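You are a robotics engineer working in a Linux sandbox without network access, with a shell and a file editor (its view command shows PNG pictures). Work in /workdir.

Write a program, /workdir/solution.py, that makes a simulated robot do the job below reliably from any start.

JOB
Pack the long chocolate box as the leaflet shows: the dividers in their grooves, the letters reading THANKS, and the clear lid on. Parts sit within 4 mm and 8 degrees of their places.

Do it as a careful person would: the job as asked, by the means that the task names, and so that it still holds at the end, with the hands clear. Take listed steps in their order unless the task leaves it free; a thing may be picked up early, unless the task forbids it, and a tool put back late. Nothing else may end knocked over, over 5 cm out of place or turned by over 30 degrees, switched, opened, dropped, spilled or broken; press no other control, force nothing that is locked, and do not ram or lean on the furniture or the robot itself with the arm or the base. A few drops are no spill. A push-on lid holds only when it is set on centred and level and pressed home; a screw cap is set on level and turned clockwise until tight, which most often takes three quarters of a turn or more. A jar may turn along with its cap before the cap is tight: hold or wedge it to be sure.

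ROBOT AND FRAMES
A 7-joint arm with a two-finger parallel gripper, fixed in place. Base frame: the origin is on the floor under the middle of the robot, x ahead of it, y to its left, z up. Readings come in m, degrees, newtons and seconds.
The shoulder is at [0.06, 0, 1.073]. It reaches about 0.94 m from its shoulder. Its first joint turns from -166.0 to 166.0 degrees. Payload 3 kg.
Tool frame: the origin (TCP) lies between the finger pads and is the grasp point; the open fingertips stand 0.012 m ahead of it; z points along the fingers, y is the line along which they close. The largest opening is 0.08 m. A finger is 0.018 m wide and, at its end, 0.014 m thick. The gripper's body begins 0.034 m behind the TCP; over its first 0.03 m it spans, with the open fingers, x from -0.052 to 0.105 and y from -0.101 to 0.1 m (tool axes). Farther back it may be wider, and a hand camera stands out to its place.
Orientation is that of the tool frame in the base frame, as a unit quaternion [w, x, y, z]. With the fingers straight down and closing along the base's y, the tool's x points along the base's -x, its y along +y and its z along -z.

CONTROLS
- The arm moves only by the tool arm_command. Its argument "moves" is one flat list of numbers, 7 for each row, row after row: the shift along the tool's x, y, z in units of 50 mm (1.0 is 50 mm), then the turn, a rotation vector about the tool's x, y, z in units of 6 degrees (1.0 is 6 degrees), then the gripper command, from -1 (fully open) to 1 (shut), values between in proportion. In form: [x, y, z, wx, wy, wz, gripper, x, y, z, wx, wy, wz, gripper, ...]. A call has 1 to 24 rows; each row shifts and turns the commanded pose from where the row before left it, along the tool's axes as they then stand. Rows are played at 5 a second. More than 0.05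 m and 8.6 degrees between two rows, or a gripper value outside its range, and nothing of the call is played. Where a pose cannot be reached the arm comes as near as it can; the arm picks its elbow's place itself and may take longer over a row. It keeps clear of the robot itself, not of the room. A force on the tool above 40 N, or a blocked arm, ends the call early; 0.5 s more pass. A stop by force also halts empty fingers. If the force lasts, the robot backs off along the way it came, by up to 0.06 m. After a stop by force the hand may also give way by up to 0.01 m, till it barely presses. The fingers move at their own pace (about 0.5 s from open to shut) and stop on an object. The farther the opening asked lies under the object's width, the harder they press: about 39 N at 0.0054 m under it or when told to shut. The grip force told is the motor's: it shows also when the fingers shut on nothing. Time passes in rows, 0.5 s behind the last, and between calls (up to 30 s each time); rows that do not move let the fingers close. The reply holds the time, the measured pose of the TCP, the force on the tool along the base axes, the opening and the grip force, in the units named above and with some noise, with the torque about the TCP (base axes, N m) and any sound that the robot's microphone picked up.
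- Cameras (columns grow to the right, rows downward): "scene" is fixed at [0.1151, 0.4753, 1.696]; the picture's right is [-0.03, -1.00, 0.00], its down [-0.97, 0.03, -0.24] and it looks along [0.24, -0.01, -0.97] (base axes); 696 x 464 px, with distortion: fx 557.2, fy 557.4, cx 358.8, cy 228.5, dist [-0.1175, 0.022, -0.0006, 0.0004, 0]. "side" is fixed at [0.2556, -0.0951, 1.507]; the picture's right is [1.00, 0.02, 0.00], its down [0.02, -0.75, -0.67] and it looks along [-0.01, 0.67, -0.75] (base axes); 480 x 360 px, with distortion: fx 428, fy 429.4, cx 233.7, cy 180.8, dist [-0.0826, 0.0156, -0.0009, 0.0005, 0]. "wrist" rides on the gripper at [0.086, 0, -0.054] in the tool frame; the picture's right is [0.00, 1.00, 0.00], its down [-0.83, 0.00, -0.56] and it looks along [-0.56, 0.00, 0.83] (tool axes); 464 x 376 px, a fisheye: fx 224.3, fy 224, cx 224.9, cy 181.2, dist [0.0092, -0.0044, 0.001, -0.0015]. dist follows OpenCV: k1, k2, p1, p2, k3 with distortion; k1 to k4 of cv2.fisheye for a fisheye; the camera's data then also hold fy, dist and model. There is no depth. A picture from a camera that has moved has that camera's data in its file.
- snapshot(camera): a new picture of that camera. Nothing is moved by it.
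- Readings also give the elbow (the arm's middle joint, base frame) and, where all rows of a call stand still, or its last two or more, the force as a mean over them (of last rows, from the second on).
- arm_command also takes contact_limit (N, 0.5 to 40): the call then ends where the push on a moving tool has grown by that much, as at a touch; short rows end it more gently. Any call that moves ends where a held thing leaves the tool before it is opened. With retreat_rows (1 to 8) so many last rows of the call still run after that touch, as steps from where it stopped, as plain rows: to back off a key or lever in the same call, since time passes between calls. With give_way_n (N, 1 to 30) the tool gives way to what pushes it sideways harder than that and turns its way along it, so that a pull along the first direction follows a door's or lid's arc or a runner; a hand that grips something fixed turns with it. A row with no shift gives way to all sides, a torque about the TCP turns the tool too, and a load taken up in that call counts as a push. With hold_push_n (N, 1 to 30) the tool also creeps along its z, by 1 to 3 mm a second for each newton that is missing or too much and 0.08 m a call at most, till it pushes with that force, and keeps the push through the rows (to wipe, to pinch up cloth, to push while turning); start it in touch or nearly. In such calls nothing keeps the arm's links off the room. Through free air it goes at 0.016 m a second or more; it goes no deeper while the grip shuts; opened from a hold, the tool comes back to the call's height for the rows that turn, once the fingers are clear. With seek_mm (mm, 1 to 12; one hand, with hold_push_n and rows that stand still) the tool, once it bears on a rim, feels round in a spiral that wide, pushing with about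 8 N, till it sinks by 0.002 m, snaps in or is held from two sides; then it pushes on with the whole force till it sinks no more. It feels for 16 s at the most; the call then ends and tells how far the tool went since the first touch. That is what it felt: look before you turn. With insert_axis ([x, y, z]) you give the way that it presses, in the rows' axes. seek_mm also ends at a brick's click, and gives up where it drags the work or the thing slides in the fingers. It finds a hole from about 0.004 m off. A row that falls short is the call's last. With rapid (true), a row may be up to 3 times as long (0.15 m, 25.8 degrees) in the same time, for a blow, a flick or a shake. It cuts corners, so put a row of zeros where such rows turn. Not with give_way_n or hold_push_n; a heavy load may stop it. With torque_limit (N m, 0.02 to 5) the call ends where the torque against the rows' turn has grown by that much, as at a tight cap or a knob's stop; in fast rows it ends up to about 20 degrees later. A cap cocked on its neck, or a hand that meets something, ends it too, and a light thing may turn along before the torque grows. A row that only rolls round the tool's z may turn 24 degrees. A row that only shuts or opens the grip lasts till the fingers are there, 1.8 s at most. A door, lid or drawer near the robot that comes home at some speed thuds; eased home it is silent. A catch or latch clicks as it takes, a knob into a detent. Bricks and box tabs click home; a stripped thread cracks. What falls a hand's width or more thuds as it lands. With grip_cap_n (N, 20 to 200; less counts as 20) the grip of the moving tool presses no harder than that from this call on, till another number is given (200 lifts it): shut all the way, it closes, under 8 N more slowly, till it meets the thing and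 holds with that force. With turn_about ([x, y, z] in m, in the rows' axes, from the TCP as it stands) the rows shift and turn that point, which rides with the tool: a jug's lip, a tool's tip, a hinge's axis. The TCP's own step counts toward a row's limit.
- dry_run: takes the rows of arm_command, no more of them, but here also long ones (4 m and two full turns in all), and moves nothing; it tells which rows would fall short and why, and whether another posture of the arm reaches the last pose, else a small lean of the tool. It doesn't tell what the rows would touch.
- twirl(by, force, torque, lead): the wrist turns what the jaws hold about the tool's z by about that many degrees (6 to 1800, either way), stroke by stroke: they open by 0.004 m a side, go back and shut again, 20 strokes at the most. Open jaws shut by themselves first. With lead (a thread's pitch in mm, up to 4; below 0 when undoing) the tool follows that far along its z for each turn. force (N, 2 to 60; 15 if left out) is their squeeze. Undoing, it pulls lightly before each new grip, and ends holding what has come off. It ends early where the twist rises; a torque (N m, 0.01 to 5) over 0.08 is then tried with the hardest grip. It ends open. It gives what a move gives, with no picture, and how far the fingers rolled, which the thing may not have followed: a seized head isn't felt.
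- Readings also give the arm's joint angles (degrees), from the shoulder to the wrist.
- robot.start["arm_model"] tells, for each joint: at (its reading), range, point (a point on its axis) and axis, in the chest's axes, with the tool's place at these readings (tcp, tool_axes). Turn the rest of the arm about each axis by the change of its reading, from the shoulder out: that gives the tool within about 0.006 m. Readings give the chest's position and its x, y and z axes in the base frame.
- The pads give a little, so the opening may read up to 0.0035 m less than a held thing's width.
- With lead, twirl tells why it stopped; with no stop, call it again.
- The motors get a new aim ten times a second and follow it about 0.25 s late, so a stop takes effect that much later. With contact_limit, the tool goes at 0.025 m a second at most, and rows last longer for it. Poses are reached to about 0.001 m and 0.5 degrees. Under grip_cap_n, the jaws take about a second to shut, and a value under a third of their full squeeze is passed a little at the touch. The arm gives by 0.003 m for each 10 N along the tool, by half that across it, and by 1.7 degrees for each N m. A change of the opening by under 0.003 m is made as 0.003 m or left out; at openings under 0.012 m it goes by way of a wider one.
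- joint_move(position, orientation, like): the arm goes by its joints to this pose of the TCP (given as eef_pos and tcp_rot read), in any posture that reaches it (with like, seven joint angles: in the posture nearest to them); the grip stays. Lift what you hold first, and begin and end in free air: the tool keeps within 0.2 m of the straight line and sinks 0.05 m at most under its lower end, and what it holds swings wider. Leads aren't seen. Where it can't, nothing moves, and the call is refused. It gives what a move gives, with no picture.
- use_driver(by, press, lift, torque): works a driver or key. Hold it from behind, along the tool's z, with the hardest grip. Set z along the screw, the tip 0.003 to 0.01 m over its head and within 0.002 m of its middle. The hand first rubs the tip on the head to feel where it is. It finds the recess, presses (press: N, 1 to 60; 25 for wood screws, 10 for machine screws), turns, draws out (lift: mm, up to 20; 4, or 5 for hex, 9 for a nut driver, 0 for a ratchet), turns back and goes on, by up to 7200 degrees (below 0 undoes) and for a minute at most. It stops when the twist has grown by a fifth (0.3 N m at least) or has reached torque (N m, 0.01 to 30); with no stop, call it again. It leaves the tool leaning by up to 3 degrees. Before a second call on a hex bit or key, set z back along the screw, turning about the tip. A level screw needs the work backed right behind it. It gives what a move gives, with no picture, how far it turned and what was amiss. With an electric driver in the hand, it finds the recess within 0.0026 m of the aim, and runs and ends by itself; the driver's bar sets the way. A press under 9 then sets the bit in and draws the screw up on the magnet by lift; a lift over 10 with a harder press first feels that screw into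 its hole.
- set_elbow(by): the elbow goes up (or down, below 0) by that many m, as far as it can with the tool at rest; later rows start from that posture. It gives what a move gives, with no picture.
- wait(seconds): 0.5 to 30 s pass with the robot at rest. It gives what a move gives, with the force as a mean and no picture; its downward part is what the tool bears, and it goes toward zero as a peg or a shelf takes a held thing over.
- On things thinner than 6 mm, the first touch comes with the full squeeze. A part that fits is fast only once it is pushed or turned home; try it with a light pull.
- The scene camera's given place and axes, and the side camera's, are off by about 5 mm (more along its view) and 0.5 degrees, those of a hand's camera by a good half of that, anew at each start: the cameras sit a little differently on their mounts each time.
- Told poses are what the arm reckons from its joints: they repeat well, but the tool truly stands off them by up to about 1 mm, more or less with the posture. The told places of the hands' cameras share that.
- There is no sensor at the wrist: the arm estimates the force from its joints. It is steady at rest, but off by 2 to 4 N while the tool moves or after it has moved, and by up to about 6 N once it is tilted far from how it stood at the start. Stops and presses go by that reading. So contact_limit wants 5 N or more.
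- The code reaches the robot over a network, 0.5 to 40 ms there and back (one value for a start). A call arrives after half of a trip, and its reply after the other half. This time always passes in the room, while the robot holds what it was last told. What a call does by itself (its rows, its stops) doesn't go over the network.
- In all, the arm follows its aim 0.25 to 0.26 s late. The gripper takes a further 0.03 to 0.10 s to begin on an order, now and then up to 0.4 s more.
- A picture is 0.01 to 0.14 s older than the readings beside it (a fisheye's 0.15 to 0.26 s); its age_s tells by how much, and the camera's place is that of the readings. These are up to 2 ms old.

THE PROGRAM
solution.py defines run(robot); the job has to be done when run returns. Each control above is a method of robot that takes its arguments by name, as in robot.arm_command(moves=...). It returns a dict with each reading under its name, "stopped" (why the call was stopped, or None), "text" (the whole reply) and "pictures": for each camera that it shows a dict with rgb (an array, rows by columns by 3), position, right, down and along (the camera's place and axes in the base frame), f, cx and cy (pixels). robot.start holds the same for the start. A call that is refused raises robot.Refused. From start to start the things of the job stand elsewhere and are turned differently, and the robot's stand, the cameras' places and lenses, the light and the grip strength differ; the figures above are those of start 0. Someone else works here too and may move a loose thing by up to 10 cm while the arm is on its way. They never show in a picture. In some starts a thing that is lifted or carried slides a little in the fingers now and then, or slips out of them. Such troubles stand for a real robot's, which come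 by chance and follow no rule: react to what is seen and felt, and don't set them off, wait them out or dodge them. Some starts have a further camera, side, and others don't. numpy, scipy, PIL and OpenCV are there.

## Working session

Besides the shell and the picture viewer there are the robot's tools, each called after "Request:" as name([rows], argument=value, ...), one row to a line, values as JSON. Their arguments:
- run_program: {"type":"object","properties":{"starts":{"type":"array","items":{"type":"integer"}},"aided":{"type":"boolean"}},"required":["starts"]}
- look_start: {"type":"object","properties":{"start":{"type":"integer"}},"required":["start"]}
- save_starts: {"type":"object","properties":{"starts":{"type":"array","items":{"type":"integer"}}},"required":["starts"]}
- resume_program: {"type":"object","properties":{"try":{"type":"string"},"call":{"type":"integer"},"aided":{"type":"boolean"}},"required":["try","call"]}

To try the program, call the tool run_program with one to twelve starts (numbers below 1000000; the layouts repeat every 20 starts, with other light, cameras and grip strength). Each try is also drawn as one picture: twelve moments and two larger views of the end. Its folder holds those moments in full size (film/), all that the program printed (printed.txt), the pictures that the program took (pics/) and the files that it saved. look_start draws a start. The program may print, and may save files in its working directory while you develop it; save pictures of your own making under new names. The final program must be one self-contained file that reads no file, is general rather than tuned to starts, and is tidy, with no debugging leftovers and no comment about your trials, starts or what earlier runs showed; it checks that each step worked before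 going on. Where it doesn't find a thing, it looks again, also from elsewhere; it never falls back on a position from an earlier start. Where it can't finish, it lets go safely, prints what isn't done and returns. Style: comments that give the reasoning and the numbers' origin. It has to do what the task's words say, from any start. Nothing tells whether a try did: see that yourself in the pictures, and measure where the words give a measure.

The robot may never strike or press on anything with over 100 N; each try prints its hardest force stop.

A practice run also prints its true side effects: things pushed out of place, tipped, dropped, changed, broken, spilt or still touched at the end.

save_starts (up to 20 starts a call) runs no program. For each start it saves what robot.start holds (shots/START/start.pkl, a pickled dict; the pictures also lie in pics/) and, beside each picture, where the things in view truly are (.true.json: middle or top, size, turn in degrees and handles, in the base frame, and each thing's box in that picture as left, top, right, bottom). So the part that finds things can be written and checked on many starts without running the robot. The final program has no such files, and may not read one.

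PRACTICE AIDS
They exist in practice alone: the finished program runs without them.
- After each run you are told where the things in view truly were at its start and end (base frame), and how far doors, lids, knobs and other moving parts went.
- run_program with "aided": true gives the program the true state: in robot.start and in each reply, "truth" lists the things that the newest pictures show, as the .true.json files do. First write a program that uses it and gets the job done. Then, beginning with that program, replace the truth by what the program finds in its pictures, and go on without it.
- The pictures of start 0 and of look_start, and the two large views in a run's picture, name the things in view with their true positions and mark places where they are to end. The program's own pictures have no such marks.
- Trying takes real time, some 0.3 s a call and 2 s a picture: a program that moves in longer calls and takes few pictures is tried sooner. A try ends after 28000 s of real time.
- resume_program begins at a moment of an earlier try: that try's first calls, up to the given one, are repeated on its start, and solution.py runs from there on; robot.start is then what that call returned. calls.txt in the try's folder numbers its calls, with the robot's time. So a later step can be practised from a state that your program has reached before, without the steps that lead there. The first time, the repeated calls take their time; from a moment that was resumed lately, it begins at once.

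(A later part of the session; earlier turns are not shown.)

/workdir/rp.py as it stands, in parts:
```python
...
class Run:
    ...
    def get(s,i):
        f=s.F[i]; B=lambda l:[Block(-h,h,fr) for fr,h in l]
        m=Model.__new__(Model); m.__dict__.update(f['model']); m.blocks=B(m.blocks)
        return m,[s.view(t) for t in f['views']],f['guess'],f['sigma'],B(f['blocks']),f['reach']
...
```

```bash
cd /workdir && cat src/b_vision.py src/c_parts.py
```

```text
# ------------------------------------------------------------------------------------- pictures

# The wrist camera in the tool frame, as told; the true mount is a few mm off (see calibrate).
MOUNT = pose((85.6, -0.4, -52.9), np.array([[0, 1, 0], [-0.8268, 0, -0.5625], [-0.5625, 0, 0.8268]]).T)

# Colours as (log red/green, log blue/green), once the picture is balanced so that the table top
# has TABLE_RGB. Shadows and exposure leave such ratios alone.
TABLE_RGB = np.array([95.0, 115.0, 145.0])
HUES = dict(table=(-0.19, 0.23), white=(-0.02, 0.03), gold=(0.18, -0.88), wood=(0.24, -0.35),
            plum=(0.45, 0.3), ribbon=(0.55, 0.75), T=(0.4, 0.21), H=(0.09, -0.68),
            A=(-0.3, -0.36), N=(-0.33, 0.32), K=(0.42, -0.46), S=(0.19, 0.42))
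# Mixes of red, green and blue that bring out the edges between the parts' colours.
MIXES = dict(light=(0.33, 0.34, 0.33), blue=(0, 0, 1), green=(0, 1, 0), yellow=(0.4, 0.4, -0.8),
             gold=(0, 0.65, -1), warm=(0.6, 0, -0.6), violet=(0.5, -1, 0.5))


def hand_blocks(opening):
    """The fingers and the hand's body in the tool frame."""
    blocks = [Block((-28, -102, -100), (28, 102, -34))]
    for side in (1, -1):
        pad = opening / 2
        blocks += [Block((-9.5, side * pad, -8), (9.5, side * (pad + 14), 12)),
                   Block((-10.5, side * (pad + 3), -20), (10.5, side * (pad + 21), -8)),
                   Block((-11.5, side * (pad + 8), -34), (11.5, side * (pad + 28), -20))]
    return blocks


class View:
    """A picture of the wrist camera, with the tool's pose at that moment."""

    def __init__(self, picture, opening, mount, gain):
        axes = np.column_stack([picture[name] for name in ('right', 'down', 'along')])
        told = pose(np.multiply(picture['position'], 1000) - (0, 0, TABLE_HEIGHT),
                    Rotation.from_matrix(axes).as_matrix())
        self.tool = told @ inv(MOUNT)
        self.mount = mount
        self.picture = picture
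        self.hand = [block.moved(self.tool) for block in hand_blocks(opening)]
        self.balance(gain)

    def balance(self, gain):
        self.rgb = (self.picture['rgb'] * gain).astype(np.float32)
        logs = np.log(cv2.GaussianBlur(self.rgb, (0, 0), 0.7) + 4)
        self.hue = logs[..., [0, 2]] - logs[..., [1]]
        self.channels = {}

    @property
    def camera(self):
        return self.tool @ self.mount

    def project(self, points, camera=None):
        """Pixels of points, by the fisheye model."""
        local = apply(inv(self.camera if camera is None else camera), points)
        off_axis = np.hypot(local[..., 0], local[..., 1]) + 1e-9
        angle = np.arctan2(off_axis, local[..., 2])
        lens = self.picture
        scale = angle * np.polyval([*lens['dist'][::-1], 1], angle ** 2) / off_axis
        return local[..., :2] * scale[..., None] * (lens['f'], lens['fy']) + (lens['cx'], lens['cy'])

    def sees(self, points, blocks=()):
        """Which points are in the picture, and hidden neither by the hand nor by the blocks."""
        pixels = self.project(points)
        size = np.array(self.rgb.shape[1::-1])
        seen = ((pixels > 4) & (pixels < size - 5)).all(-1)
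        seen &= np.linalg.norm(pixels - size / 2, axis=-1) < 225      # the lens's round field
        for block in [*self.hand, *blocks]:
            seen[seen] = ~block.hides(points[seen], self.camera[:3, 3])
        return seen

    def channel(self, name):
        """A grey picture: a mix of the colours, or for a letter how far (in percent) the hue has
        gone from that of the table or board towards the letter's."""
        if name not in self.channels:
            if name in MIXES:
                image = self.rgb @ np.float32(MIXES[name])
            else:
                ways = [np.subtract(HUES[name], HUES[ground]) for ground in ('table', 'white')]
                offset = self.hue - HUES[name]
                image = 100 + 100 * np.min([offset @ way / (way @ way) for way in ways], 0)
                aside = np.min([np.abs(offset @ (way[1], -way[0])) / np.linalg.norm(way) for way in ways], 0)
                image = np.clip(image, -20, 110) * (1 - ramp(aside, 0.14, 0.3))
            self.channels[name] = image.astype(np.float32)
        return self.channels[name]


def ramp(values, low, high):
    return np.clip((values - low) / (high - low), 0, 1)


def sample(image, pixels):
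    """The image's values at a two-dimensional array of pixels."""
    return cv2.remap(image, pixels.astype(np.float32), None, cv2.INTER_LINEAR,
                     borderMode=cv2.BORDER_REPLICATE)


# --------------------------------------------------------------------------------- edge fitting

class Model:
    """A part's visible edges as sample points, and the blocks that it is made of."""

    def __init__(self, edges, blocks=()):
        """An edge is (from, to, samples, the direction in which the channel grows, channel). One
        that shows only as part of the outline adds the normals of its two faces."""
        rows = [(np.add(a, np.subtract(b, a) * (i + 0.5) / count), np.subtract(b, a), rising, name,
                 faces or np.zeros((2, 3)))
                for a, b, count, rising, name, *faces in edges for i in range(count)]
        self.points, self.along, self.rising, self.names, self.faces = map(np.array, zip(*rows))
        self.along = self.along / np.linalg.norm(self.along, axis=1, keepdims=True)
        self.blocks = list(blocks)

    def at(self, where):
        return [block.moved(where) for block in self.blocks]


def outline(x, y, z, channel, sign, counts):
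    """The four edges of a level rectangle; the channel grows outward for sign 1."""
    edges = []
    for s in (1, -1):
        edges += [((2 - x, s * y, z), (x - 2, s * y, z), counts[0], (0, s * sign, 0), channel),
                  ((s * x, 2 - y, z), (s * x, y - 2, z), counts[1], (s * sign, 0, 0), channel)]
    return edges


SIGNS = np.array([(x, y, z) for x in (1, -1) for y in (1, -1) for z in (1, -1)])


def body_edges(half, inset, counts, channel, middle=(0, 0, 0)):
    """The twelve edges of a cuboid, each used where it forms the outline. Seen aslant, a rounded
    edge's outline lies inside the sharp corner: by `inset`."""
    edges, unit = [], np.eye(3)
    for i, j, k in ((0, 1, 2), (1, 2, 0), (2, 0, 1)):
        for s, t in SIGNS[:4, 1:]:
            corner = (s * unit[i] + t * unit[j]) * np.subtract(half, inset) + middle
            length = 0.85 * unit[k] * half
            edges.append((corner - length, corner + length, counts[k], -s * unit[i] - t * unit[j], channel,
                          s * unit[i], t * unit[j]))
    return edges


PROFILE_STEP = 0.25     # px between the samples across an edge


def edge_profiles(model, view, where, blocks, reach):
    """For the model's visible points: their indices, pixels, image normals, and the slope of the
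    picture along each normal, out to `reach` pixels either way."""
    points = apply(where, model.points)
    beside = apply(where, model.points + 0.8 * model.rising)
    blocks = [*blocks, *model.at(where)]
    pixels = view.project(points)
    along = view.project(apply(where, model.points + 0.1 * model.along)) - pixels
    along /= np.linalg.norm(along, axis=1, keepdims=True) + 1e-12
    normals = along[:, ::-1] * (-1, 1)
    rise = ((view.project(beside) - pixels) * normals).sum(1)
    normals *= np.sign(rise)[:, None]
    facing = np.einsum('nfk,nk->nf', model.faces, apply(inv(where), view.camera[:3, 3]) - model.points)
    shows = np.where(model.faces.any((1, 2)), facing.prod(1) < 0, view.sees(beside, blocks))
    index = np.flatnonzero(shows & view.sees(points, blocks) & (np.abs(rise) > 0.1))
    offsets = np.arange(-reach - 1, reach + 1.01, PROFILE_STEP)
    values = np.zeros((len(index), len(offsets)))
    for name in set(model.names[index]):
        mine = model.names[index] == name
        i = index[mine]
        across = pixels[i, None] + normals[i, None] * offsets[:, None]
        for aside in (-0.7, 0, 0.7):
            values[mine] += sample(view.channel(name), across + aside * along[i, None]) / 3
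    slopes = ndimage.gaussian_filter1d(values, 2.4, axis=1, order=1, mode='nearest') / PROFILE_STEP
    return index, pixels[index], normals[index], slopes[:, 4:-4]


def best_draw(slopes, jacobian, sigma, reach):
    """Of many random changes of the pose, the one that lays most points on edges."""
    strength = ndimage.gaussian_filter1d(np.clip(slopes / 12, -0.3, 1), reach / 2.5, axis=1, mode='constant')
    random, best = np.random.default_rng(0), np.zeros(len(sigma))
    for spread in (1, 0.4, 0.15):
        draws = best + random.normal(size=(1000, len(sigma))) * sigma * spread
        draws[0] = best
        columns = np.clip((draws @ jacobian.T + reach) / PROFILE_STEP + 0.5, 0, slopes.shape[1] - 1)
        scores = strength[np.arange(len(slopes)), columns.astype(int)].mean(1)
        best = draws[np.argmax(scores - 0.002 * ((draws / sigma) ** 2).sum(1))]
    return best


def nearest_edges(slopes, reach):
    """The offset of the strongest near edge in each profile, and whether there is one."""
    offsets = np.arange(slopes.shape[1]) * PROFILE_STEP - reach
    left, middle, right = slopes[:, :-2], slopes[:, 1:-1], slopes[:, 2:]
    peaks = (middle >= left) & (middle > right) & (middle > 3)
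    merit = np.where(peaks, middle * np.exp(-(offsets[1:-1] / reach) ** 2), 0)
    at = np.arange(len(slopes)), merit.argmax(1)
    vertex = (left[at] - right[at]) / np.minimum(2 * (left[at] - 2 * middle[at] + right[at]), -1e-9)
    return offsets[1:-1][at[1]] + PROFILE_STEP * np.clip(vertex, -1, 1), peaks.any(1)


def fit(model, views, guess, sigma, blocks=(), reach=8):
    """Move a model from its guessed pose until its edges lie on those of the pictures.

    sigma tells how far off the guess may be, along and about the model's axes. Returns the pose
    and the share of the visible edges that were found where the model has them.
    """
    sigma, x, share = np.add(sigma, 1e-3), np.zeros(6), 0.0
    for stage, reach in enumerate((reach, 3, 2, 1.5, 1.5)):
        slopes, jacobian, by_hue = [], [], []
        for view in views:
            index, pixels, normals, profile = edge_profiles(model, view, guess @ step(x), blocks, reach)
            nudged = [view.project(apply(guess @ step(x + nudge), model.points[index])) for nudge in 0.01 * np.eye(6)]
            slopes.append(profile)
            jacobian.append(((nudged - pixels) * normals).sum(2).T / 0.01)
            by_hue += [name not in MIXES for name in model.names[index]]
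        slopes, jacobian = np.vstack(slopes), np.vstack(jacobian)
        if len(slopes) < 6:
            return guess, 0.0
        if stage == 0:
            x = best_draw(slopes, jacobian, sigma, reach)
            continue
        # Blur makes the brighter side's hue spread, by some 0.7 px: one more unknown, lest the
        # size of an outline be mistaken for its distance.
        jacobian, spread, start = np.column_stack([jacobian, by_hue]), np.r_[sigma, 0.7], np.r_[x, 0]
        offsets, found = nearest_edges(slopes, reach)
        change = np.zeros(7)
        for _ in range(6):      # least squares with Cauchy weights; an edge is good to 0.5 px
            misses = offsets - jacobian @ change
            weights = found / (1 + (3 * misses / reach) ** 2) / 0.5 ** 2
            change = np.linalg.solve(jacobian.T * weights @ jacobian + np.diag(spread ** -2),
                                     jacobian.T @ (weights * offsets) - start / spread ** 2)
        x = x + change[:6]
        share = np.mean(found & (np.abs(misses) < 0.9))
    return guess @ step(x), share


def fit_mount(model, views, sightings, guess):
    """The camera's mount and a level model's pose that best explain where each view alone has it."""
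    points = [model.points[view.sees(apply(seen, model.points))][::5] for view, seen in zip(views, sightings)]
    pixels = [view.project(apply(seen, own)) for view, seen, own in zip(views, sightings, points)]
    # The mount is told to some 3 mm and 0.3 degrees, and the table's height is known.
    sigma = np.array([3, 3, 3, 0.3, 0.3, 0.3, 10, 10, 0.5, 0.05, 0.05, 2])

    def misses(x):
        mount, where = MOUNT @ step(x[:6]), guess @ step(x[6:])
        # The arm's own errors shift all points of a view alike, so each counts for little.
        return np.concatenate([(view.project(apply(where, own), view.tool @ mount) - seen).ravel() / 3
                               for view, own, seen in zip(views, points, pixels)] + [x / sigma])
    x = least_squares(misses, np.zeros(12), loss='soft_l1').x
    return MOUNT @ step(x[:6]), guess @ step(x[6:])

# ---------------------------------------------------------------------------------------- parts

WORD = 'THANKS'
PITCH = 35.5            # from groove to groove
FLOOR, RIM = 4.0, 18.0  # the box's floor and the top of its walls, over the table
BOARD = 8.0             # the thickness of the setting board
CARD = np.array([19.0, 1.0, 13.0])          # half sizes
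LETTER = np.array([15.0, 15.0, 12.0])
LID = np.array([111.0, 25.0, 16.0])
PLATE = np.array([30.0, 90.0, 5.0])         # of the dividers' rack


def box_model():
    """A gold base, plum walls, and cream liners with the grooves between them. x is the long way."""
    edges = (outline(108, 22, RIM, 'green', 1, (20, 8)) + outline(108, 22, FLOOR, 'yellow', 1, (20, 8))
             + body_edges((115.5, 29.5, 2), 0.2, (24, 10, 0), 'yellow', (0, 0, 2)))
    blocks = [centred(115.5, 29.5, 0, FLOOR)]
    for s in (1, -1):
        blocks += [Block((-108, s * 16.5, FLOOR), (108, s * 22, RIM)),
                   Block((s * 105.5, -22, FLOOR), (s * 108, 22, RIM))]
        edges.append(((s * 105.5, -14, FLOOR), (s * 105.5, 14, FLOOR), 6, (-s, 0, 0), 'yellow'))
        for cell in range(6):
            a, b = (cell - 3) * PITCH + 2, (cell - 2) * PITCH - 2
            edges += [((a + 2, s * 19.5, RIM), (b - 2, s * 19.5, RIM), 4, (0, -s, 0), 'light'),
                      ((a + 2, s * 16.5, RIM), (b - 2, s * 16.5, RIM), 4, (0, s, 0), 'blue')]
            if cell > 0:
                edges += [((x, s * 17.2, RIM), (x, s * 18.8, RIM), 2, (way, 0, 0), 'blue')
                          for x, way in ((a, 1), (a - 4, -1))]
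    return Model(edges, blocks)


def rack_model():
    """A wooden plate with five slot frames, 36 mm apart along y."""
    edges = body_edges(PLATE, 0.3, (14, 24, 0), 'warm', (0, 0, 5))
    return Model(edges, [centred(30, 90, 0, 10)] + [centred(21.2, 2.8, 10, 18, shift(y=36 * i))
                                                    for i in range(-2, 3)])


def lid_edges():
    """Of the clear lid only two gold lines on its top and the ribbon round its middle show."""
    x, y, z = LID
    lines, ribbon = [], []
    for s in (1, -1):
        ribbon.append(((s * 4, 4 - y, z), (s * 4, y - 4, z), 10, (-s, 0, 0), 'violet'))
        for t in (1, -1):
            lines += [((t * 8, s * y, z), (t * (x - 3), s * y, z), 12, (0, -s, 0), 'yellow'),
                      ((t * 8, s * (y - 3), z), (t * (x - 3), s * (y - 3), z), 12, (0, s, 0), 'yellow'),
                      ((t * (x - 1), s * (y - 1.8), z), (t * (x - 1), s * (y - 1.2), z), 2, (-t, 0, 0), 'yellow')]
    return lines, ribbon


def held_card_model():
    """A held divider is seen edge on. Only its near end shows for sure, down to its rounded corner."""
    x, y, z = CARD
    edges = [((x - 0.5, -0.3, 0.5 - z), (x - 0.5, 0.3, 0.5 - z), 8, (0, 0, 1), 'gold')]
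    return Model(edges + [((x, s * y, 2 - z), (x, s * y, 4), 6, (0, -s, 0), 'yellow') for s in (1, -1)])


def seated_card_model():
    """A divider in the box is gold on gold; only its ends, over the walls, stand out."""
    return Model([edge for s in (1, -1) for edge in body_edges((3, 1, 6), 0, (4, 3, 8), 'gold', (s * 16, 0, 7))
                  if all(normal[2] >= 0 and s * normal[0] >= 0 for normal in edge[-2:])])


LEAN = turn(x=-27)      # the leaflet leans back from its foot, which lies along x


def leaflet_model():
    corner = [apply(LEAN, [(s * 210, 0, 3), (s * 210, 0, 290)]) for s in (1, -1)]
    edges = [((-205, 0, 0), (205, 0, 0), 40, LEAN[:3, 2], 'light'),
             (*corner[0], 25, (-1, 0, 0), 'light'), (*corner[1], 25, (1, 0, 0), 'light')]
    return Model(edges, [Block((-210, 0, 0), (210, 3, 297), LEAN), Block((-210, 60, 0), (210, 195, 100))])


def s_curve():
    half = [(5.8, 6.6), (2.8, 8.9), (0, 9.3), (-4.2, 8.3), (-6.5, 4.7), (-4.7, 1.5), (0, 0)]
    return [half, [(-x, -y) for x, y in half]]


# The piped letters as strokes, 2.3 mm wide; x is the reader's right, y is up.
STROKES = dict(T=[[(-7, 9), (7, 9)], [(0, 9), (0, -9.5)]],
               H=[[(-7.1, 9), (-7.1, -9)], [(7.1, 9), (7.1, -9)], [(-7.1, 0), (7.1, 0)]],
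               A=[[(-7.2, -9.3), (0, 8.7), (7.2, -9.3)], [(-4.5, -3.3), (4.5, -3.3)]],
               N=[[(-7.1, -9), (-7.1, 9), (7.1, -9), (7.1, 9)]],
               K=[[(-6.2, 9), (-6.2, -9)], [(-6, -1), (6.6, 9)], [(-1.8, 1.2), (7.2, -9.3)]],
               S=s_curve())
TWO_WAY = 'HNS'         # these read the same when turned half round


def segments_of(letter):
    return [(np.array(a), np.array(b)) for line in STROKES[letter] for a, b in zip(line, line[1:])]


def stroke_distance(letter, points):
    """How far points of the top face are from the middle of the nearest stroke."""
    gaps = []
    for a, b in segments_of(letter):
        share = np.clip((points - a) @ (b - a) / ((b - a) @ (b - a)), 0, 1)
        gaps.append(np.linalg.norm(points - a - share[..., None] * (b - a), axis=-1))
    return np.min(gaps, 0)


BOX, RACK, LEAFLET = box_model(), rack_model(), leaflet_model()
LID_LINES, RIBBON = map(Model, lid_edges())
LID_MODEL = Model(sum(lid_edges(), []))
HELD_CARD, SEATED_CARD = held_card_model(), seated_card_model()


def fit_held_card(view, guess, sigma):
    """Like fit. An edge in the background could be taken for the card's corner, so its end is first
    followed down to where it stops being more yellow than what lies to both sides of it."""
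    slides = np.outer(np.arange(-16, 16, 0.25), (1, 0, 0) if sigma[0] > sigma[2] else (0, 0, -1))
    lines = [slides + (CARD[0] - 0.5, y, 0.5 - CARD[2]) for y in (0, 2.5, -2.5)]
    middle, left, right = sample(view.channel('yellow'), view.project(apply(guess, lines)))
    ridge = middle - np.maximum(left, right)
    end = np.argmax(np.cumsum(ridge - max(np.percentile(ridge, 75) / 2, 6))[20:-20]) + 20
    card, beyond = slice(end - 20, end - 4), slice(end + 6, end + 20)
    if min(ridge[card].min(), middle[card].min() - middle[beyond].max()) < 8:
        return guess, 0.0
    return fit(HELD_CARD, [view], guess @ shift(*slides[end]), sigma, reach=2)


def fit_lid(view, guess, sigma, blocks=()):
    """Like fit. The gold lines leave the lid's place along them open, so the ribbon has to show too."""
    where, _ = fit(LID_LINES, [view], guess, sigma, blocks, 20)
    where, ribbon = fit(RIBBON, [view], where, (8, 0, 0, 0, 0, 0), blocks, 40)
    where, share = fit(LID_MODEL, [view], where, np.minimum(sigma, (1, 0.5, 0.5, 0.2, 0.3, 0.3)), blocks, 3)
    return where, min(share, ribbon)
```

```bash
cd /workdir && cat src/d_survey.py src/e_letters.py src/e_loose.py
```

```text
# --------------------------------------------------------------------------------------- survey

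def table_gain(view, centre):
    """Gains for red, green and blue that give the table top its usual colour. The table is the
    commonest colour around the middle of the work."""
    grid = np.mgrid[-250:250:5, -250:250:5, 0:1].reshape(3, 100, 100).transpose(1, 2, 0) + (*centre, 0)
    pixels, seen = view.project(grid), view.sees(grid)
    colours, hues = sample(view.rgb, pixels)[seen], sample(view.hue, pixels)[seen]
    bluish = hues[:, 1] - hues[:, 0] > np.percentile(hues[:, 1] - hues[:, 0], 80) - 0.08
    return TABLE_RGB / np.median(colours[bluish], 0)


def likeness(view, name, width):
    """How like the named colour each pixel is, from 0 to 1."""
    return np.exp(-0.5 * ((view.hue - np.float32(HUES[name])) ** 2).sum(-1) / width ** 2)


def whiteness(view):
    return ramp(likeness(view, 'white', 0.12), 0.1, 0.5) * ramp(view.channel('light'), 100, 140)


def tableness(view):
    return ramp(likeness(view, 'table', 0.08), 0.2, 0.6) * ramp(view.channel('light'), 30, 50)


def gold_lines(view):
    yellow = view.channel('yellow')
    return ramp(cv2.GaussianBlur(yellow, (0, 0), 0.7) - cv2.medianBlur(yellow, 5), 2, 12)


def letter_colour(view, letter, darkest=30):
    """How surely a pixel is the letter's. Its glossy sides take on much of the table's colour."""
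    least = 55 if letter == 'N' else 40
    return ramp(view.channel(letter), least - 10, least + 10) * ramp(view.channel('light'), darkest, 1.5 * darkest)


class Chart:
    """The table seen from straight above, put together from several views."""
    CELL, REACH = 2.5, 600

    def __init__(self, views, centre):
        self.views, self.origin = views, np.subtract(centre, self.REACH)
        line = np.arange(0, 2 * self.REACH, self.CELL)
        self.xy = np.stack(np.meshgrid(line, line), -1) + self.origin
        self.blocks, self.lookups = [], {}

    def hide(self, blocks):
        self.blocks, self.lookups = self.blocks + blocks, {}

    def lookup(self, view, height):
        """The pixel and the weight of each cell, worked out on a coarser grid."""
        size = self.xy.shape[:2]
        coarse = cv2.resize(self.xy, None, fx=0.25, fy=0.25, interpolation=cv2.INTER_AREA)
        points = np.dstack([coarse, np.full(coarse.shape[:2], height)])
        seen = view.sees(points, self.blocks + [block.grown(4) for block in view.hand])
        # Things far out in a picture are small and seen from the side: they count less.
        weight = seen * (300 / np.linalg.norm(points - view.camera[:3, 3], axis=-1)) ** 4
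        return cv2.resize(view.project(points), size), cv2.resize(weight, size)

    def layer(self, measure, height):
        """A measure of the pictures at that height, as a mean of the views that see the spot."""
        if height not in self.lookups:
            self.lookups[height] = [self.lookup(view, height) for view in self.views]
        total = sum(sample(measure(view).astype(np.float32), pixels) * weight
                    for view, (pixels, weight) in zip(self.views, self.lookups[height]))
        return (total / (sum(weight for _, weight in self.lookups[height]) + 1e-3)).astype(np.float32)

    def covered(self, where, x, y):
        """The cells under a rectangle of half sizes x and y."""
        return (np.abs((self.xy - where[:2, 3]) @ levelled(where)[:2, :2]) < (x, y)).all(-1)

    def peaks(self, score, count, apart):
        """The cells and scores of the best places, each some mm from the better ones."""
        score, found = score.copy(), []
        for _ in range(count):
            cell = np.unravel_index(score.argmax(), score.shape)
            found.append((cell, score[cell]))
            score[np.linalg.norm(self.xy - self.xy[cell], axis=-1) < apart] = -np.inf
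        return found

    def match(self, probes, span, count=3):
        """The level poses that suit a template best. A probe is (layer, weight, rectangles); the
        layer's mean over the rectangles (x0, x1, y0, y1) goes into the score with that weight."""
        size = len(self.xy)
        best, angles = np.full((size, size), -np.inf), np.zeros((size, size))
        for angle in np.arange(0, span, 3.0):
            matrix = cv2.getRotationMatrix2D((size / 2, size / 2), angle, 1)
            score = np.zeros((size, size), np.float32)
            for layer, weight, rectangles in probes:
                turned = cv2.warpAffine(layer, matrix, (size, size))
                for rectangle in rectangles:
                    x0, x1, y0, y1 = np.round(np.divide(rectangle, self.CELL)).astype(int)
                    mean = cv2.blur(turned, (x1 - x0 + 1, y1 - y0 + 1), anchor=(0, 0))
                    score += weight / len(rectangles) * np.roll(mean, (-y0, -x0), (0, 1))
            score = cv2.warpAffine(score, matrix, (size, size), flags=cv2.WARP_INVERSE_MAP)
            angles[score > best] = angle
            best = np.maximum(best, score)
        return [flat(*self.xy[cell], angles[cell]) for cell, _ in self.peaks(best, count, 25)]

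    def find(self, model, probes, least, span=180, height=0.0):
        """The best match whose edges then fit the pictures too, or None."""
        for guess in self.match(probes, span):
            where, share = fit(model, self.views, guess @ shift(z=height), (5, 5, 2, 0, 0, 2), self.blocks, 6)
            if share > least:
                return where
        return None


def block_probes(layer, x, y):
    """A template: the layer is high on a rectangle, and low along its sides and ends."""
    return [(layer, 1, [(-x, x, -y, y)]),
            (layer, -0.5, [(-x, x, y + 5, y + 12), (-x, x, -y - 12, -y - 5)]),
            (layer, -0.5, [(x + 5, x + 12, -y, y), (-x - 12, -x - 5, -y, y)])]


def find_leaflet(chart):
    white, table = chart.layer(whiteness, 0), chart.layer(tableness, 0)
    return chart.find(LEAFLET, [(white, 1.5, [(-205, 205, 5, 30)]), (table, 0.5, [(-205, 205, -20, -5)]),
                                (white, -1, [(-205, 205, -20, -5)]),
                                (white, -0.7, [(218, 240, 0, 20), (-240, -218, 0, 20)])], 0.75, 360)


def find_box(chart, taken):
    solid = chart.layer(lambda view: 1 - np.maximum(tableness(view), whiteness(view)), 10)
    gold = chart.layer(lambda view: ramp(-view.hue[..., 1], 0.35, 0.7), 10)
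    return chart.find(BOX, block_probes(solid * ~taken, 115, 29) + block_probes(0.5 * gold, 115, 29), 0.42)


def find_rack(chart, taken):
    warm = chart.layer(lambda view: ramp(view.hue[..., 0] - view.hue[..., 1], 0.1, 0.4), 10)
    return chart.find(RACK, block_probes(warm * ~taken, 30, 90), 0.55)


def find_lid(chart, taken):
    lines = chart.layer(gold_lines, 32) * ~taken
    ribbon = chart.layer(lambda view: ramp(view.channel('violet'), 20, 50), 32)
    return chart.find(LID_MODEL, [(lines, 1, [(-108, 108, 22, 25), (-108, 108, -25, -22)]),
                                  (lines, -1, [(-108, 108, -15, 15)]), (ribbon, 0.3, [(-3, 3, -22, 22)])],
                      0.4, height=LID[2])


def bare_table(chart):
    """The cells where the table top shows: blue patches larger than any tile of the floor."""
    labels, _ = ndimage.label(ndimage.binary_opening(chart.layer(tableness, 0) > 0.6, np.ones((3, 3))))
    return (labels > 0) & (np.bincount(labels.ravel())[labels] * chart.CELL ** 2 > 80 ** 2)


def find_letter(chart, letter, allowed):
    """Likely places of a letter, the best first: letter-sized patches of its colour."""
    colour = chart.layer(lambda view: letter_colour(view, letter), 22)
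    inner, outer = cv2.blur(colour, (11, 11)), cv2.blur(colour, (27, 27))
    score = (inner - 1.5 * outer) * allowed
    return [chart.xy[cell] for cell, value in chart.peaks(score, 3, 40) if value > 0.15]


# ------------------------------------------------------------------------ measuring a letter

ROUNDING = 1.5          # of a letter's edges
PIPING = 12.4           # the height of the strokes over its middle
COMPASS = np.array([(np.cos(a), np.sin(a)) for a in np.radians(np.arange(0, 360, 11.25))])


class Silhouette:
    """A letter's outline in one view: how far it reaches in each direction of the COMPASS, on a
    plane through its rough place that faces the camera."""

    def __init__(self, view, letter, near, blocks):
        eye = view.camera[:3, 3]
        self.view, self.depth = view, np.linalg.norm(near - eye)
        ahead = (near - eye) / self.depth
        right = np.cross(view.camera[:3, 1], ahead)
        right /= np.linalg.norm(right)
        self.frame = pose(eye, np.column_stack([right, np.cross(ahead, right), ahead]))
        line = np.arange(-50, 50.1, 0.5)
        plane = np.stack(np.meshgrid(line, line), -1)
        points = apply(self.frame, np.dstack([plane, np.full(plane.shape[:2], self.depth)]))
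        seen = view.sees(points, blocks)
        mask = (sample(letter_colour(view, letter, 14), view.project(points)) > 0.5) & seen
        mask = ndimage.binary_fill_holes(ndimage.binary_opening(mask, np.ones((3, 3))))
        labels, _ = ndimage.label(ndimage.binary_opening(mask, np.ones((7, 7))))
        sizes = np.bincount(labels.ravel(), np.exp(-(plane ** 2).sum(-1) / 30 ** 2).ravel(), 2)
        patch = labels == sizes[1:].argmax() + 1
        patch = ndimage.binary_dilation(patch, iterations=3, mask=mask)
        self.found = 450 < patch.sum() * 0.25 < 2200        # mm^2; a face has 750 to 900
        if self.found:
            reaches = plane[patch] @ COMPASS.T
            self.reach = reaches.max(0) + 0.15
            # Where something covers the letter, the patch's border is not the letter's.
            self.sure = ndimage.binary_erosion(seen, iterations=3)[patch][reaches.argmax(0)]
            self.middle = apply(self.frame, (*2 * self.reach @ COMPASS / len(COMPASS), self.depth))

    def at_height(self, z):
        eye = self.frame[:3, 3]
        return eye + (self.middle - eye) * (z - eye[2]) / (self.middle[2] - eye[2])

    def misses(self, where):
        corners = apply(inv(self.frame) @ where, SIGNS * (LETTER - ROUNDING))
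        reach = ((corners[:, :2] @ COMPASS.T + ROUNDING) * self.depth / corners[:, 2:]).max(0)
        return (reach - self.reach) * self.sure


def foot_of(where):
    """The height of a letter's lowest point."""
    return apply(where, SIGNS * (LETTER - ROUNDING))[:, 2].min() - ROUNDING


def fit_silhouettes(silhouettes, guess):
    """The pose near a guess whose outlines suit best, after the cost of its misses."""
    def misses(x):
        where = shift(*x[:3]) @ guess @ turn(*x[3:])
        # It can't be sunk into the table, and lies more likely flat than aslant.
        rest = [2 * min(foot_of(where), 0), *(0.01 * x[3:5])]
        return np.concatenate([s.misses(where) for s in silhouettes] + [rest])
    best = least_squares(misses, np.zeros(6), loss='cauchy', f_scale=0.6, max_nfev=25)
    return best.cost, shift(*best.x[:3]) @ guess @ turn(*best.x[3:])


def facing(where, view):
    """The cosine between a frame's z axis and the way to the camera."""
    towards = view.camera[:3, 3] - apply(where, (0, 0, LETTER[2]))
    return towards @ where[:3, 2] / np.linalg.norm(towards)


def legibility(letter, where, view):
    """How well the top face, at this pose, correlates with the letter's strokes."""
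    face = np.stack(np.meshgrid(*[np.arange(-12, 12.1, 0.75)] * 2), -1)
    points = apply(where, np.dstack([face, np.full(face.shape[:2], PIPING)]))
    seen = view.sees(points)
    if facing(where, view) < 0.25 or seen.mean() < 0.6:
        return 0.0
    ink = ramp(-stroke_distance(letter, face), -2.2, -0.6)[seen]
    light = sample(view.channel('light'), view.project(points))[seen]
    # A bare face has next to no contrast; the added 4 grey levels keep its noise from correlating.
    return -np.mean((ink - ink.mean()) * (light - light.mean())) / (ink.std() * np.hypot(light.std(), 4))


def read_letter(letter, shapes, views):
    """Of the poses that have the outline of one of the shapes, the one that the strokes show, and
    whether they show at all. If not, they are taken to be on the face that was seen least."""
    options = [shape @ turn(x=flip) @ turn(z=spin) for shape in shapes for flip in (0, 180) for spin in (0, 90, 180, 270)]
    scores = [max(legibility(letter, option, view) for view in views) for option in options]
    if max(scores) > 0.45:
        return options[int(np.argmax(scores))], True
    return min(options[:8], key=lambda option: max(facing(option, view) for view in views)), False


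def stroke_edges(letter):
    edges = []
    for a, b in segments_of(letter):
        across = np.array([a[1] - b[1], b[0] - a[0]]) / np.linalg.norm(b - a)
        for share in np.linspace(0, 1, int(np.linalg.norm(b - a) / 1.5) + 2)[1:-1]:
            for s in (1, -1):
                point = a + share * (b - a) + s * 1.15 * across
                if stroke_distance(letter, point + s * across) > 1.9:
                    edges.append(((*point - 0.01 * (b - a), PIPING), (*point + 0.01 * (b - a), PIPING), 1,
                                  (*s * across, 0), 'light'))
    return edges


def letter_model(letter, strokes=True):
    edges = body_edges(LETTER, 0.3 * ROUNDING, (10, 10, 8), letter) + (stroke_edges(letter) if strokes else [])
    return Model(edges, [Block(2 - LETTER, LETTER - 2)])


def squared(where):
    """Tilts of a few degrees are errors of the fit: a part either rests on a face or is propped up."""
    up = np.abs(where[2, :3]).argmax()
    axis = where[:3, up] * np.sign(where[2, up])
    if axis[2] < np.cos(np.radians(6)):
        return where
    return pose(where[:3, 3], turn(*np.degrees(np.cross(axis, (0, 0, 1))))[:3, :3] @ where[:3, :3])


def grounded(where, foot):
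    """A part that seems a little over or under the ground, or the setting board, rests on it."""
    return next((raised(where, ground - foot) for ground in (0, BOARD) if abs(foot - ground) < 3), where)


def letter_pose(letter, silhouettes, near, blocks):
    """A letter's pose from its outlines, whether its strokes were seen, and how well it all fits."""
    views = [silhouette.view for silhouette in silhouettes]
    rough = min((fit_silhouettes(silhouettes, flat(*near[:2], spin, near[2])) for spin in (0, 22, 45, 67)),
                key=lambda result: result[0])[1]
    # It is nearly a cube, so any of its axes may be the short one.
    shapes = sorted((fit_silhouettes(silhouettes, rough @ axis) for axis in (turn(), turn(x=90), turn(y=90))),
                    key=lambda result: result[0])
    where, read = read_letter(letter, [shape for _, shape in shapes], views)
    where, share = fit(letter_model(letter, read), views, where, (2, 2, 2, 8, 8, 3), blocks, 6)
    where = squared(where)
    return grounded(where, foot_of(where)), read, share

# ------------------------------------------------------------------ finding a fallen divider

CARD_CORNERS = CARD * np.array([(1, 0, 1), (-1, 0, 1), (-1, 0, -1), (1, 0, -1)])
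# The ranges of a fallen divider's turns about its length and then its normal: it stands, lies,
# leans with a long or a short edge down, or stands on a corner.
STANCES = (((0, 0), (0, 0)), ((90, 0), (90, 0)), ((-90, 0), (90, 0)), ((-90, 90), (90, 90)), ((0, -45), (0, 45)))
CARD_FACE = CARD * np.mgrid[-1:1:9j, 0:1, -1:1:7j].reshape(3, -1).T


def outline_map(view, blur):
    """A divider mirrors what is around it, so it may be lighter or darker than its ground. Hence
    three layers: two for the thinned edges, with their angles doubled so that both sides are alike,
    and one for whether a pixel's colour could be the gold's at all."""
    logs = np.log(view.rgb + 20)
    down, right = np.gradient(cv2.GaussianBlur(logs, (0, 0), 0.8) - cv2.GaussianBlur(logs, (0, 0), 4), axis=(0, 1))
    edges = np.dstack([(down ** 2 - right ** 2).sum(-1), -2 * (down * right).sum(-1)])
    strength = np.linalg.norm(edges, axis=-1) + 1e-6
    thin = (strength / cv2.dilate(strength, np.ones((5, 5)))) ** 0.5
    edges *= (thin / np.sqrt(strength * (strength + 0.04 ** 2)))[..., None]
    gold = ramp(-view.hue[..., 1] - np.maximum(view.hue[..., 0], 0), 0, 0.25)
    return cv2.GaussianBlur(np.dstack([edges, gold]).astype(np.float32), (0, 0), blur)


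def card_scores(cards, views, maps):
    """How well the near faces of dividers at these poses suit the pictures: edges all round, and
    gold within."""
    middles, normals = cards[:, :3, 3], cards[:, :3, 1]
    points = middles[:, None] + CARD_CORNERS @ cards[:, :3, :3].transpose(0, 2, 1)
    along, sides, gold, weights = np.linspace(0.08, 0.92, 6)[:, None], 0, 0, 0.5
    for view, image in zip(views, maps):
        towards = np.sign(((view.camera[:3, 3] - middles) * normals).sum(1, keepdims=True))
        corners = view.project(points + (CARD[1] * towards * normals)[:, None])
        ways = np.roll(corners, -1, 1) - corners
        rim = (corners[:, :, None] + along * ways[:, :, None]).reshape(len(cards), -1, 2)
        found = sample(image, rim).reshape(-1, 4, len(along), 3).mean(2)
        angles = 2 * np.arctan2(ways[..., 1], ways[..., 0])
        # Seen edge on, its outline would suit any line.
        area = np.abs(np.linalg.det(ways[:, :2]))
        weight = ramp(area / np.linalg.norm(ways, axis=-1).max(1), 4, 12)
        weights += weight
        sides += weight[:, None] * (found[..., 0] * np.cos(angles) + found[..., 1] * np.sin(angles))
        gold += weight * sample(image, 0.6 * rim[:, 1::3] + 0.4 * corners.mean(1, keepdims=True))[..., 2].mean(1)
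    return (sides.mean(1) + sides.min(1)) / 2 / weights * np.sqrt(gold / weights)


def poses(positions, rotations):
    matrices = np.tile(np.eye(4), (len(positions), 1, 1))
    matrices[:, :3, 3], matrices[:, :3, :3] = positions, rotations.as_matrix()
    return matrices


class Relief:
    """The height of the known things around a spot, mm by mm."""

    def __init__(self, blocks, near):
        self.origin = near[:2] - 150
        grid = np.mgrid[0:300, 0:300, 0:1].reshape(3, 300, 300).transpose(1, 2, 0) + (*self.origin, 0)
        self.heights = np.zeros((300, 300))
        for block in blocks:        # a card may touch a wall without being on top of it
            middle = block.frame[2, 3]
            self.heights = np.maximum(self.heights, (block.gap(grid + (0, 0, middle)) < -0.5) * (middle + block.half[2]))

    def clearances(self, cards):
        """How high the points of each divider's face are over what lies under them."""
        points = cards[:, None, :3, 3] + CARD_FACE @ cards[:, :3, :3].transpose(0, 2, 1)
        cells = np.clip(points[..., :2] - self.origin + 0.5, 0, 299).astype(int)
        return points[..., 2] - np.abs(cards[:, 2, 1:2]) * CARD[1] - self.heights[cells[..., 0], cells[..., 1]]


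def find_card(views, near, blocks, others):
    """The likeliest pose of a divider within 80 mm of a spot, apart from the others, and its score.
    Many ways to stand, lie or lean on the blocks are tried by chance, and the best are improved."""
    relief, random, count, seeds = Relief(blocks, near), np.random.default_rng(0), 30000, []

    def scores_of(cards):
        scores = card_scores(cards, views, maps)
        for other in others:
            scores[centred(14, 4.5, -9, 9, other).gap(cards[:, :3, 3]) < 0] = 0
        return scores

    maps = [outline_map(view, 2.5) for view in views]
    for stance in 3 * list(STANCES):
        angles = random.uniform((0, *stance[0]), (180, *stance[1]), (count, 3))
        cards = poses(np.zeros((count, 3)), Rotation.from_euler('ZXY', angles, degrees=True))
        cards[:, :2, 3] = near[:2] + random.uniform(-80, 80, (count, 2))
        cards[:, 2, 3] = random.choice((0, 0, 0, BOARD), count) - relief.clearances(cards).min(1)
        seeds.append(cards[np.argsort(-scores_of(cards))[:16]])
    cards = np.concatenate(seeds)
    for blur, spread, rounds in ((2.5, 1.4, 4), (1.5, 0.7, 5), (0.8, 0.35, 5), (0.8, 0.15, 4)):
        maps = [outline_map(view, blur) for view in views]
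        for _ in range(rounds):
            changes = np.vstack([np.zeros(6), random.normal(size=(80, 6)) * spread])
            trials = cards[:, None] @ poses(changes[:, :3], Rotation.from_rotvec(changes[:, 3:] / 12))
            scores = scores_of(trials.reshape(-1, 4, 4)).reshape(len(cards), -1)
            cards = trials[np.arange(len(cards)), scores.argmax(1)]
    scores = scores.max(1) * ((relief.clearances(cards) < -2.5).mean(1) < 0.1)
    find_card.all = cards, scores
    card = cards[scores.argmax()]
    card = squared(card if card[2, 2] > 0 else card @ turn(x=180))
    return grounded(card, relief.clearances(card[None]).min()), scores.max()
```

```bash
cd /workdir && cat dev/log.py dev/drops.py dev/pinch.py drops_lib.py rp.py; ls runs | tail -30
```

```text
import pickle as _pk, traceback as _tb, copy as _cp
_LOG=[]; _N=[0]; _CALL=[0]
_look=Workplace.look
def _lk(self,*a,**k):
    v=_look(self,*a,**k); _N[0]+=1; v.number=_N[0]; v.opening=self.arm.width; v.gain=np.median(v.rgb[100:250,100:350].reshape(-1,3)/np.maximum(v.picture['rgb'][100:250,100:350].reshape(-1,3),1),0); return v
Workplace.look=_lk
_mv=Arm.move
def _move(self,*g,**k):
    try: return _mv(self,*g,**k)
    finally:
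        with open('trace.txt','a') as o: o.write(f"      miss {six_of(inv(g[-1])@self.tool).round(1)}\n")
Arm.move=_move
_fit=fit
def fit(model,views,guess,sigma,blocks=(),reach=8):
    vs=[(v.number,v.opening,v.mount.copy(),v.gain) for v in views]
    r=_fit(model,views,guess,sigma,blocks,reach)
    _LOG.append(dict(model=dict(model.__dict__,blocks=[(b.frame,b.half) for b in model.blocks]),views=vs,guess=guess,sigma=sigma,blocks=[(b.frame,b.half) for b in blocks],reach=reach,out=r,caller='/'.join(f.name for f in _tb.extract_stack()[-4:-1])))
    return r
_STATE=[]
_att=Packer.attempt
def attempt(self,action,*a):
    _STATE.append(dict(call=_CALL[0],what=(action.__name__,*a),parts=dict(self.parts),grooves=set(self.grooves),cells=set(self.cells),slots=set(self.slots),mount=self.mount,tool=self.arm.tool,bare=self.bare,centre=self.centre))
    return _att(self,action,*a)
Packer.attempt=attempt
_run=run
class _R:
    def __init__(s,r): s._r=r; s.start=r.start; s.Refused=r.Refused
    def __getattr__(s,n):
        def f(**k):
            r=getattr(s._r,n)(**k); _CALL[0]+=1
            with open('trace.txt','a') as o:
                o.write(f"{_CALL[0]} pic{_N[0]+(n=='snapshot')} {n} {'/'.join(f.name for f in _tb.extract_stack()[7:-1] if f.name not in ('attempt','_move','play','_lk','look','<genexpr>'))} rows={len(k.get('moves',[]))//7} t={r.get('time_s')} p={r.get('eef_pos')} f={r.get('force')} w={r.get('grip_width')} {r.get('stopped') or ''} {r['text'][:200] if r.get('would fall short') else ''} {r.get('sound') or r.get('sounds') or ''}\n")
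            return r
        return f
def run(robot):
    np.set_printoptions(suppress=True,linewidth=200)
    open('trace.txt','w').close()
    try: _run(_R(robot))
    finally: _pk.dump(_LOG,open('fits.pkl','wb')); _pk.dump(_STATE,open('state.pkl','wb'))
import pickle
def run(robot):
    np.set_printoptions(suppress=True,linewidth=200)
    p=Packer(robot); arm=p.arm; p.survey(); out=[]
    rng=np.random.default_rng(int(abs(p.parts['box'][0,3])*10))
    for k,what in enumerate(['rack','box','table','rack','box']):
        try:
            p.fetch_divider(2)
            at={'table':lambda:flat(*p.free_spots('divider',p.parts['rack'][:2,3])[0],0),'rack':lambda:p.parts['rack']@shift(rng.uniform(-30,30),rng.uniform(-70,70)),'box':lambda:p.parts['box']@shift(50*(1 if k==1 else -1)+rng.uniform(-20,20),rng.uniform(-25,25))}[what]()[:2,3]
            p.go(flat(*at,azimuth(at)+s,75)@DOWN for s in rng.uniform(120,330,8))
            d=rng.normal(size=2)*8; arm.opening=12
            arm.play([arm.row(shift(*d))]*2+[arm.row(np.eye(4))]*2); arm.origin=arm.tool; p.held=None; arm.set_opening(80)
            views=list(islice(p.close_views(np.r_[at,10]),4))
            T=robot.snapshot(camera='wrist')['truth']
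            out.append(dict(what=what,at=at,views=[(v.picture,v.mount) for v in views],truth=[t for t in T if t['name']=='card divider'],parts=dict(p.parts),slots=set(p.slots)))
        except Trouble as t:
            print(k,t); p.release(80)
    pickle.dump(out,open('drops.pkl','wb'))
def run(robot):
    np.set_printoptions(suppress=True,linewidth=200)
    p=Packer(robot); arm=p.arm; p.survey(); p.fetch_divider(2)
    spot=p.free_spots('divider',p.parts['box'][:2,3])[0]
    tool=flat(*spot,azimuth(spot)+250,45)@DOWN@turn(x=10)
    p.go([hover(tool)]); arm.move(tool); p.release(60)
    def card():
        T=robot.snapshot(camera='wrist')['truth']
        c=min((t for t in T if 'divider' in t['name'] and 'rack' not in t['name']),key=lambda t:np.hypot(*(np.array(t['centre'][:2])*1e3-arm.tool[:2,3])))
        print({k:v for k,v in c.items() if k not in('box',)}); return c
    for v in islice(p.close_views(np.r_[spot,1]),3): c=card()
    at=np.array(c['centre'][:2])*1e3
    frame=nearest_way(flat(*at,c['yaw']+90),flat(0,0,azimuth(at)+230))
    tool=frame@shift(x=-8)@from_above(0,0.3,32)@shift(0)
    tool=shift(*(frame@shift(x=-8))[:2,3]-apply(tool,(-9,0,12))[:2])@tool
    arm.set_opening(50); p.go([hover(tool)]); arm.move(raised(tool,10)); arm.move(tool,stride=3,touch=9); print(arm.force,arm.tool[:3,3])
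    arm.set_opening(0); print('width',arm.width); card()
    p.lift(); card(); print(arm.width)
    arm.move(pose(arm.tool[:3,3],(frame@DOWN@turn(y=-20))[:3,:3])); card(); print(arm.width)
    robot.wait(seconds=3)
from rp import *
D=[]
for d in sorted(glob.glob('/workdir/runs/024_*')):
    for e in pickle.load(open(d+'/drops.pkl','rb')):
        e['t']=min(e['truth'],key=lambda t:np.hypot(*(np.array(t['centre'][:2])*1e3-e['at']))+(100 if abs(t['centre'][2]-.743)<.0005 and t.get('tilt',0)==0 and abs(wrap(2*(t['yaw']-heading_of(e['parts']['rack']))))<6 else 0))
        e['c']=np.array(e['t']['centre'])*1e3-(0,0,720)
        e['V']=[]
        for pic,m in e['views']:
            v=View(pic,80,m,1); v.balance(table_gain(v,v.tool[:2,3])); e['V'].append(v)
        D.append(e)
def crop(v,c,im=None,r=50,k=2):
    x,y=v.project(c[None])[0].astype(int); im=v.rgb if im is None else im
    im=cv2.copyMakeBorder(im.clip(0,255).astype(np.uint8),r,r,r,r,0); return up(im[y:y+2*r,x:x+2*r],k)
from lib_dev import *
import main as M
from main import *
np.set_printoptions(suppress=True,linewidth=200)
class Run:
    def __init__(s,d):
        s.d=glob.glob(f'/workdir/runs/{d}*')[0]; s.P=pics(s.d); f=glob.glob(s.d+'/**/fits.pkl',recursive=True); s.F=pickle.load(open(f[0],'rb')) if f else []
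    def view(s,t):
        v=View(s.P[t[0]],t[1],t[2],t[3]); v.number=t[0]; return v
    def get(s,i):
        f=s.F[i]; B=lambda l:[Block(-h,h,fr) for fr,h in l]
        m=Model.__new__(Model); m.__dict__.update(f['model']); m.blocks=B(m.blocks)
        return m,[s.view(t) for t in f['views']],f['guess'],f['sigma'],B(f['blocks']),f['reach']
    def list(s,a=0,b=None):
        for i,f in list(enumerate(s.F))[a:b]: print(i,f['caller'],[t[0] for t in f['views']],len(f['model']['points']),round(f['out'][1],2),six_of(inv(f['guess'])@f['out'][0]).round(1),'z',f['out'][0][2,3].round(1))
def overlay(m,v,W,blocks=(),k=3,pad=25,size=None):
    im=up(v.rgb.clip(0,255).astype(np.uint8),k).copy()
    i,px,n,sl=edge_profiles(m,v,W,blocks,2)
    if len(i):
        off,f=nearest_edges(sl,2)
        for p,o,ok in zip(px,off,f): cv2.circle(im,(int((p[0]+.5)*k*16-8),int((p[1]+.5)*k*16-8)),20,(0,255,0) if ok and abs(o)<.9 else (255,0,0),-1,cv2.LINE_AA,4)
    else: px=v.project(W[None,:3,3])
    if size:
        c=((px.min(0)+px.max(0))/2*k).astype(int); im=cv2.copyMakeBorder(im,size[1],size[1],size[0],size[0],0); im=im[c[1]+size[1]//2:c[1]+size[1]*3//2,c[0]+size[0]//2:c[0]+size[0]*3//2].copy()
    cv2.putText(im,str(getattr(v,'number','')),(4,16),0,.55,(255,255,0),1)
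    return im
def shows(r,idx,k=2.5,size=(800,500),cols=2):
    ims=[]
    for i in idx:
        m,vs,g,s,b,_=r.get(i); ims.append(overlay(m,vs[-1],r.F[i]['out'][0],b,k,size=size))
    save('a.png',grid(ims,cols))
class FakeArm:
    opening=80
def packer(parts,**k):
    p=Packer.__new__(Packer); p.arm=FakeArm(); p.parts=Parts(parts); p.grooves=set(); p.cells=set(); p.slots=set(range(5)); p.held=p.grip=None; p.__dict__.update(k); return p
def state(d,i):
    s=pickle.load(open(glob.glob(f'/workdir/runs/{d}*')[0]+'/state.pkl','rb'))
    if i is None: return [(k,x['call'],x['what']) for k,x in enumerate(s)]
    s=dict(s[i]); p=packer(s.pop('parts'),**s); p.arm.tool=s['tool']; p.chart=Chart([],s['centre']); return p
016_start101
016_start102
016_start103
016_start105
016_start109
016_start110
016_start111
017_start100
017_start102
017_start105
017_start109
017_start112
017_start113
017_start114
017_start115
018_start105
019_start115
020_start105
020_start115
020_start116
020_start117
020_start118
020_start119
021_start117
022_start117
023_start117
024_start104
024_start106
024_start116
024_start119
```

```bash
cd /workdir && grep -l "" runs/0{0,1}*/printed.txt | wc -l; grep -H -E "UNCONF|LOST|FAILED|slipped" runs/*/printed.txt | cut -c1-150; python - <<'E'
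from drops_lib import *
for i,e in enumerate(D):
    t=e['t']; print(i,e['what'],e['c'].round(1),(e['c'][:2]-e['at']).round(),t.get('tilt'),{k:v for k,v in t.items() if k in('size','up')})
E
```

```text
27
runs/013_start4/printed.txt:FAILED there is no free way
runs/013_start7/printed.txt:FAILED gave up
runs/014_start3/printed.txt:FAILED gave up
runs/016_start100/printed.txt:FAILED gave up
runs/016_start101/printed.txt:LOST N [324. 502.  63.]
runs/016_start102/printed.txt:FAILED gave up
runs/016_start105/printed.txt:FAILED gave up
runs/016_start109/printed.txt:FAILED gave up
runs/017_start102/printed.txt:place_letter N : the part slipped out of the fingers
runs/017_start102/printed.txt:LOST N [124. 683.  63.]
runs/017_start102/printed.txt:place_letter N : the part slipped out of the fingers
runs/017_start102/printed.txt:LOST N [166. 656.  62.]
runs/017_start109/printed.txt:place_divider 4 : the part slipped out of the fingers
runs/017_start109/printed.txt:LOST divider [145. 689.  64.]
runs/017_start109/printed.txt:FAILED the part slipped out of the fingers
runs/017_start113/printed.txt:FAILED gave up
0 rack [522. 342.  23.] [-1. -3.] 0 {'size': [0.038, 0.002, 0.026]}
1 box [449. 130.  17.] [-2. -1.] 0 {'size': [0.038, 0.002, 0.026]}
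2 table [469. 226.  13.] [-3. -2.] 0 {'size': [0.038, 0.002, 0.026]}
3 rack [398. 290.  12.] [-18. -10.] 68 {'size': [0.038, 0.002, 0.026]}
4 box [392. 173.  19.] [ 3. -1.] 90 {'size': [0.038, 0.002, 0.026]}
5 rack [458. 412.   6.] [-45.  25.] 115 {'size': [0.038, 0.002, 0.026]}
6 box [532.  56.  25.] [1. 1.] 32 {'size': [0.038, 0.002, 0.026]}
7 table [517. 293.  13.] [ 0. -2.] 0 {'size': [0.038, 0.002, 0.026]}
8 rack [483. 377.  17.] [  8. -11.] 93 {'size': [0.038, 0.002, 0.026]}
9 box [535. 141.   5.] [-17.  -9.] 90 {'size': [0.038, 0.002, 0.026]}
10 rack [544. -72.  11.] [9. 8.] 90 {'size': [0.038, 0.002, 0.026]}
11 box [ 365. -293.   19.] [-15.   4.] 90 {'size': [0.038, 0.002, 0.026]}
12 table [423. -65.  13.] [0. 2.] 0 {'size': [0.038, 0.002, 0.026]}
13 rack [489. -17.  19.] [ 1. 13.] 90 {'size': [0.038, 0.002, 0.026]}
14 box [ 412. -222.   31.] [ 0. -0.] 0 {'size': [0.038, 0.002, 0.026]}
15 rack [621. 401.  23.] [-1.  0.] 0 {'size': [0.038, 0.002, 0.026]}
16 box [500. 124.  17.] [-2. -4.] 0 {'size': [0.038, 0.002, 0.026]}
17 table [423. 390.  13.] [-1. -0.] 0 {'size': [0.038, 0.002, 0.026]}
18 rack [583. 353.  23.] [0. 0.] 0 {'size': [0.038, 0.002, 0.026]}
19 box [487. 215.  31.] [-0.  1.] 0 {'size': [0.038, 0.002, 0.026]}
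```

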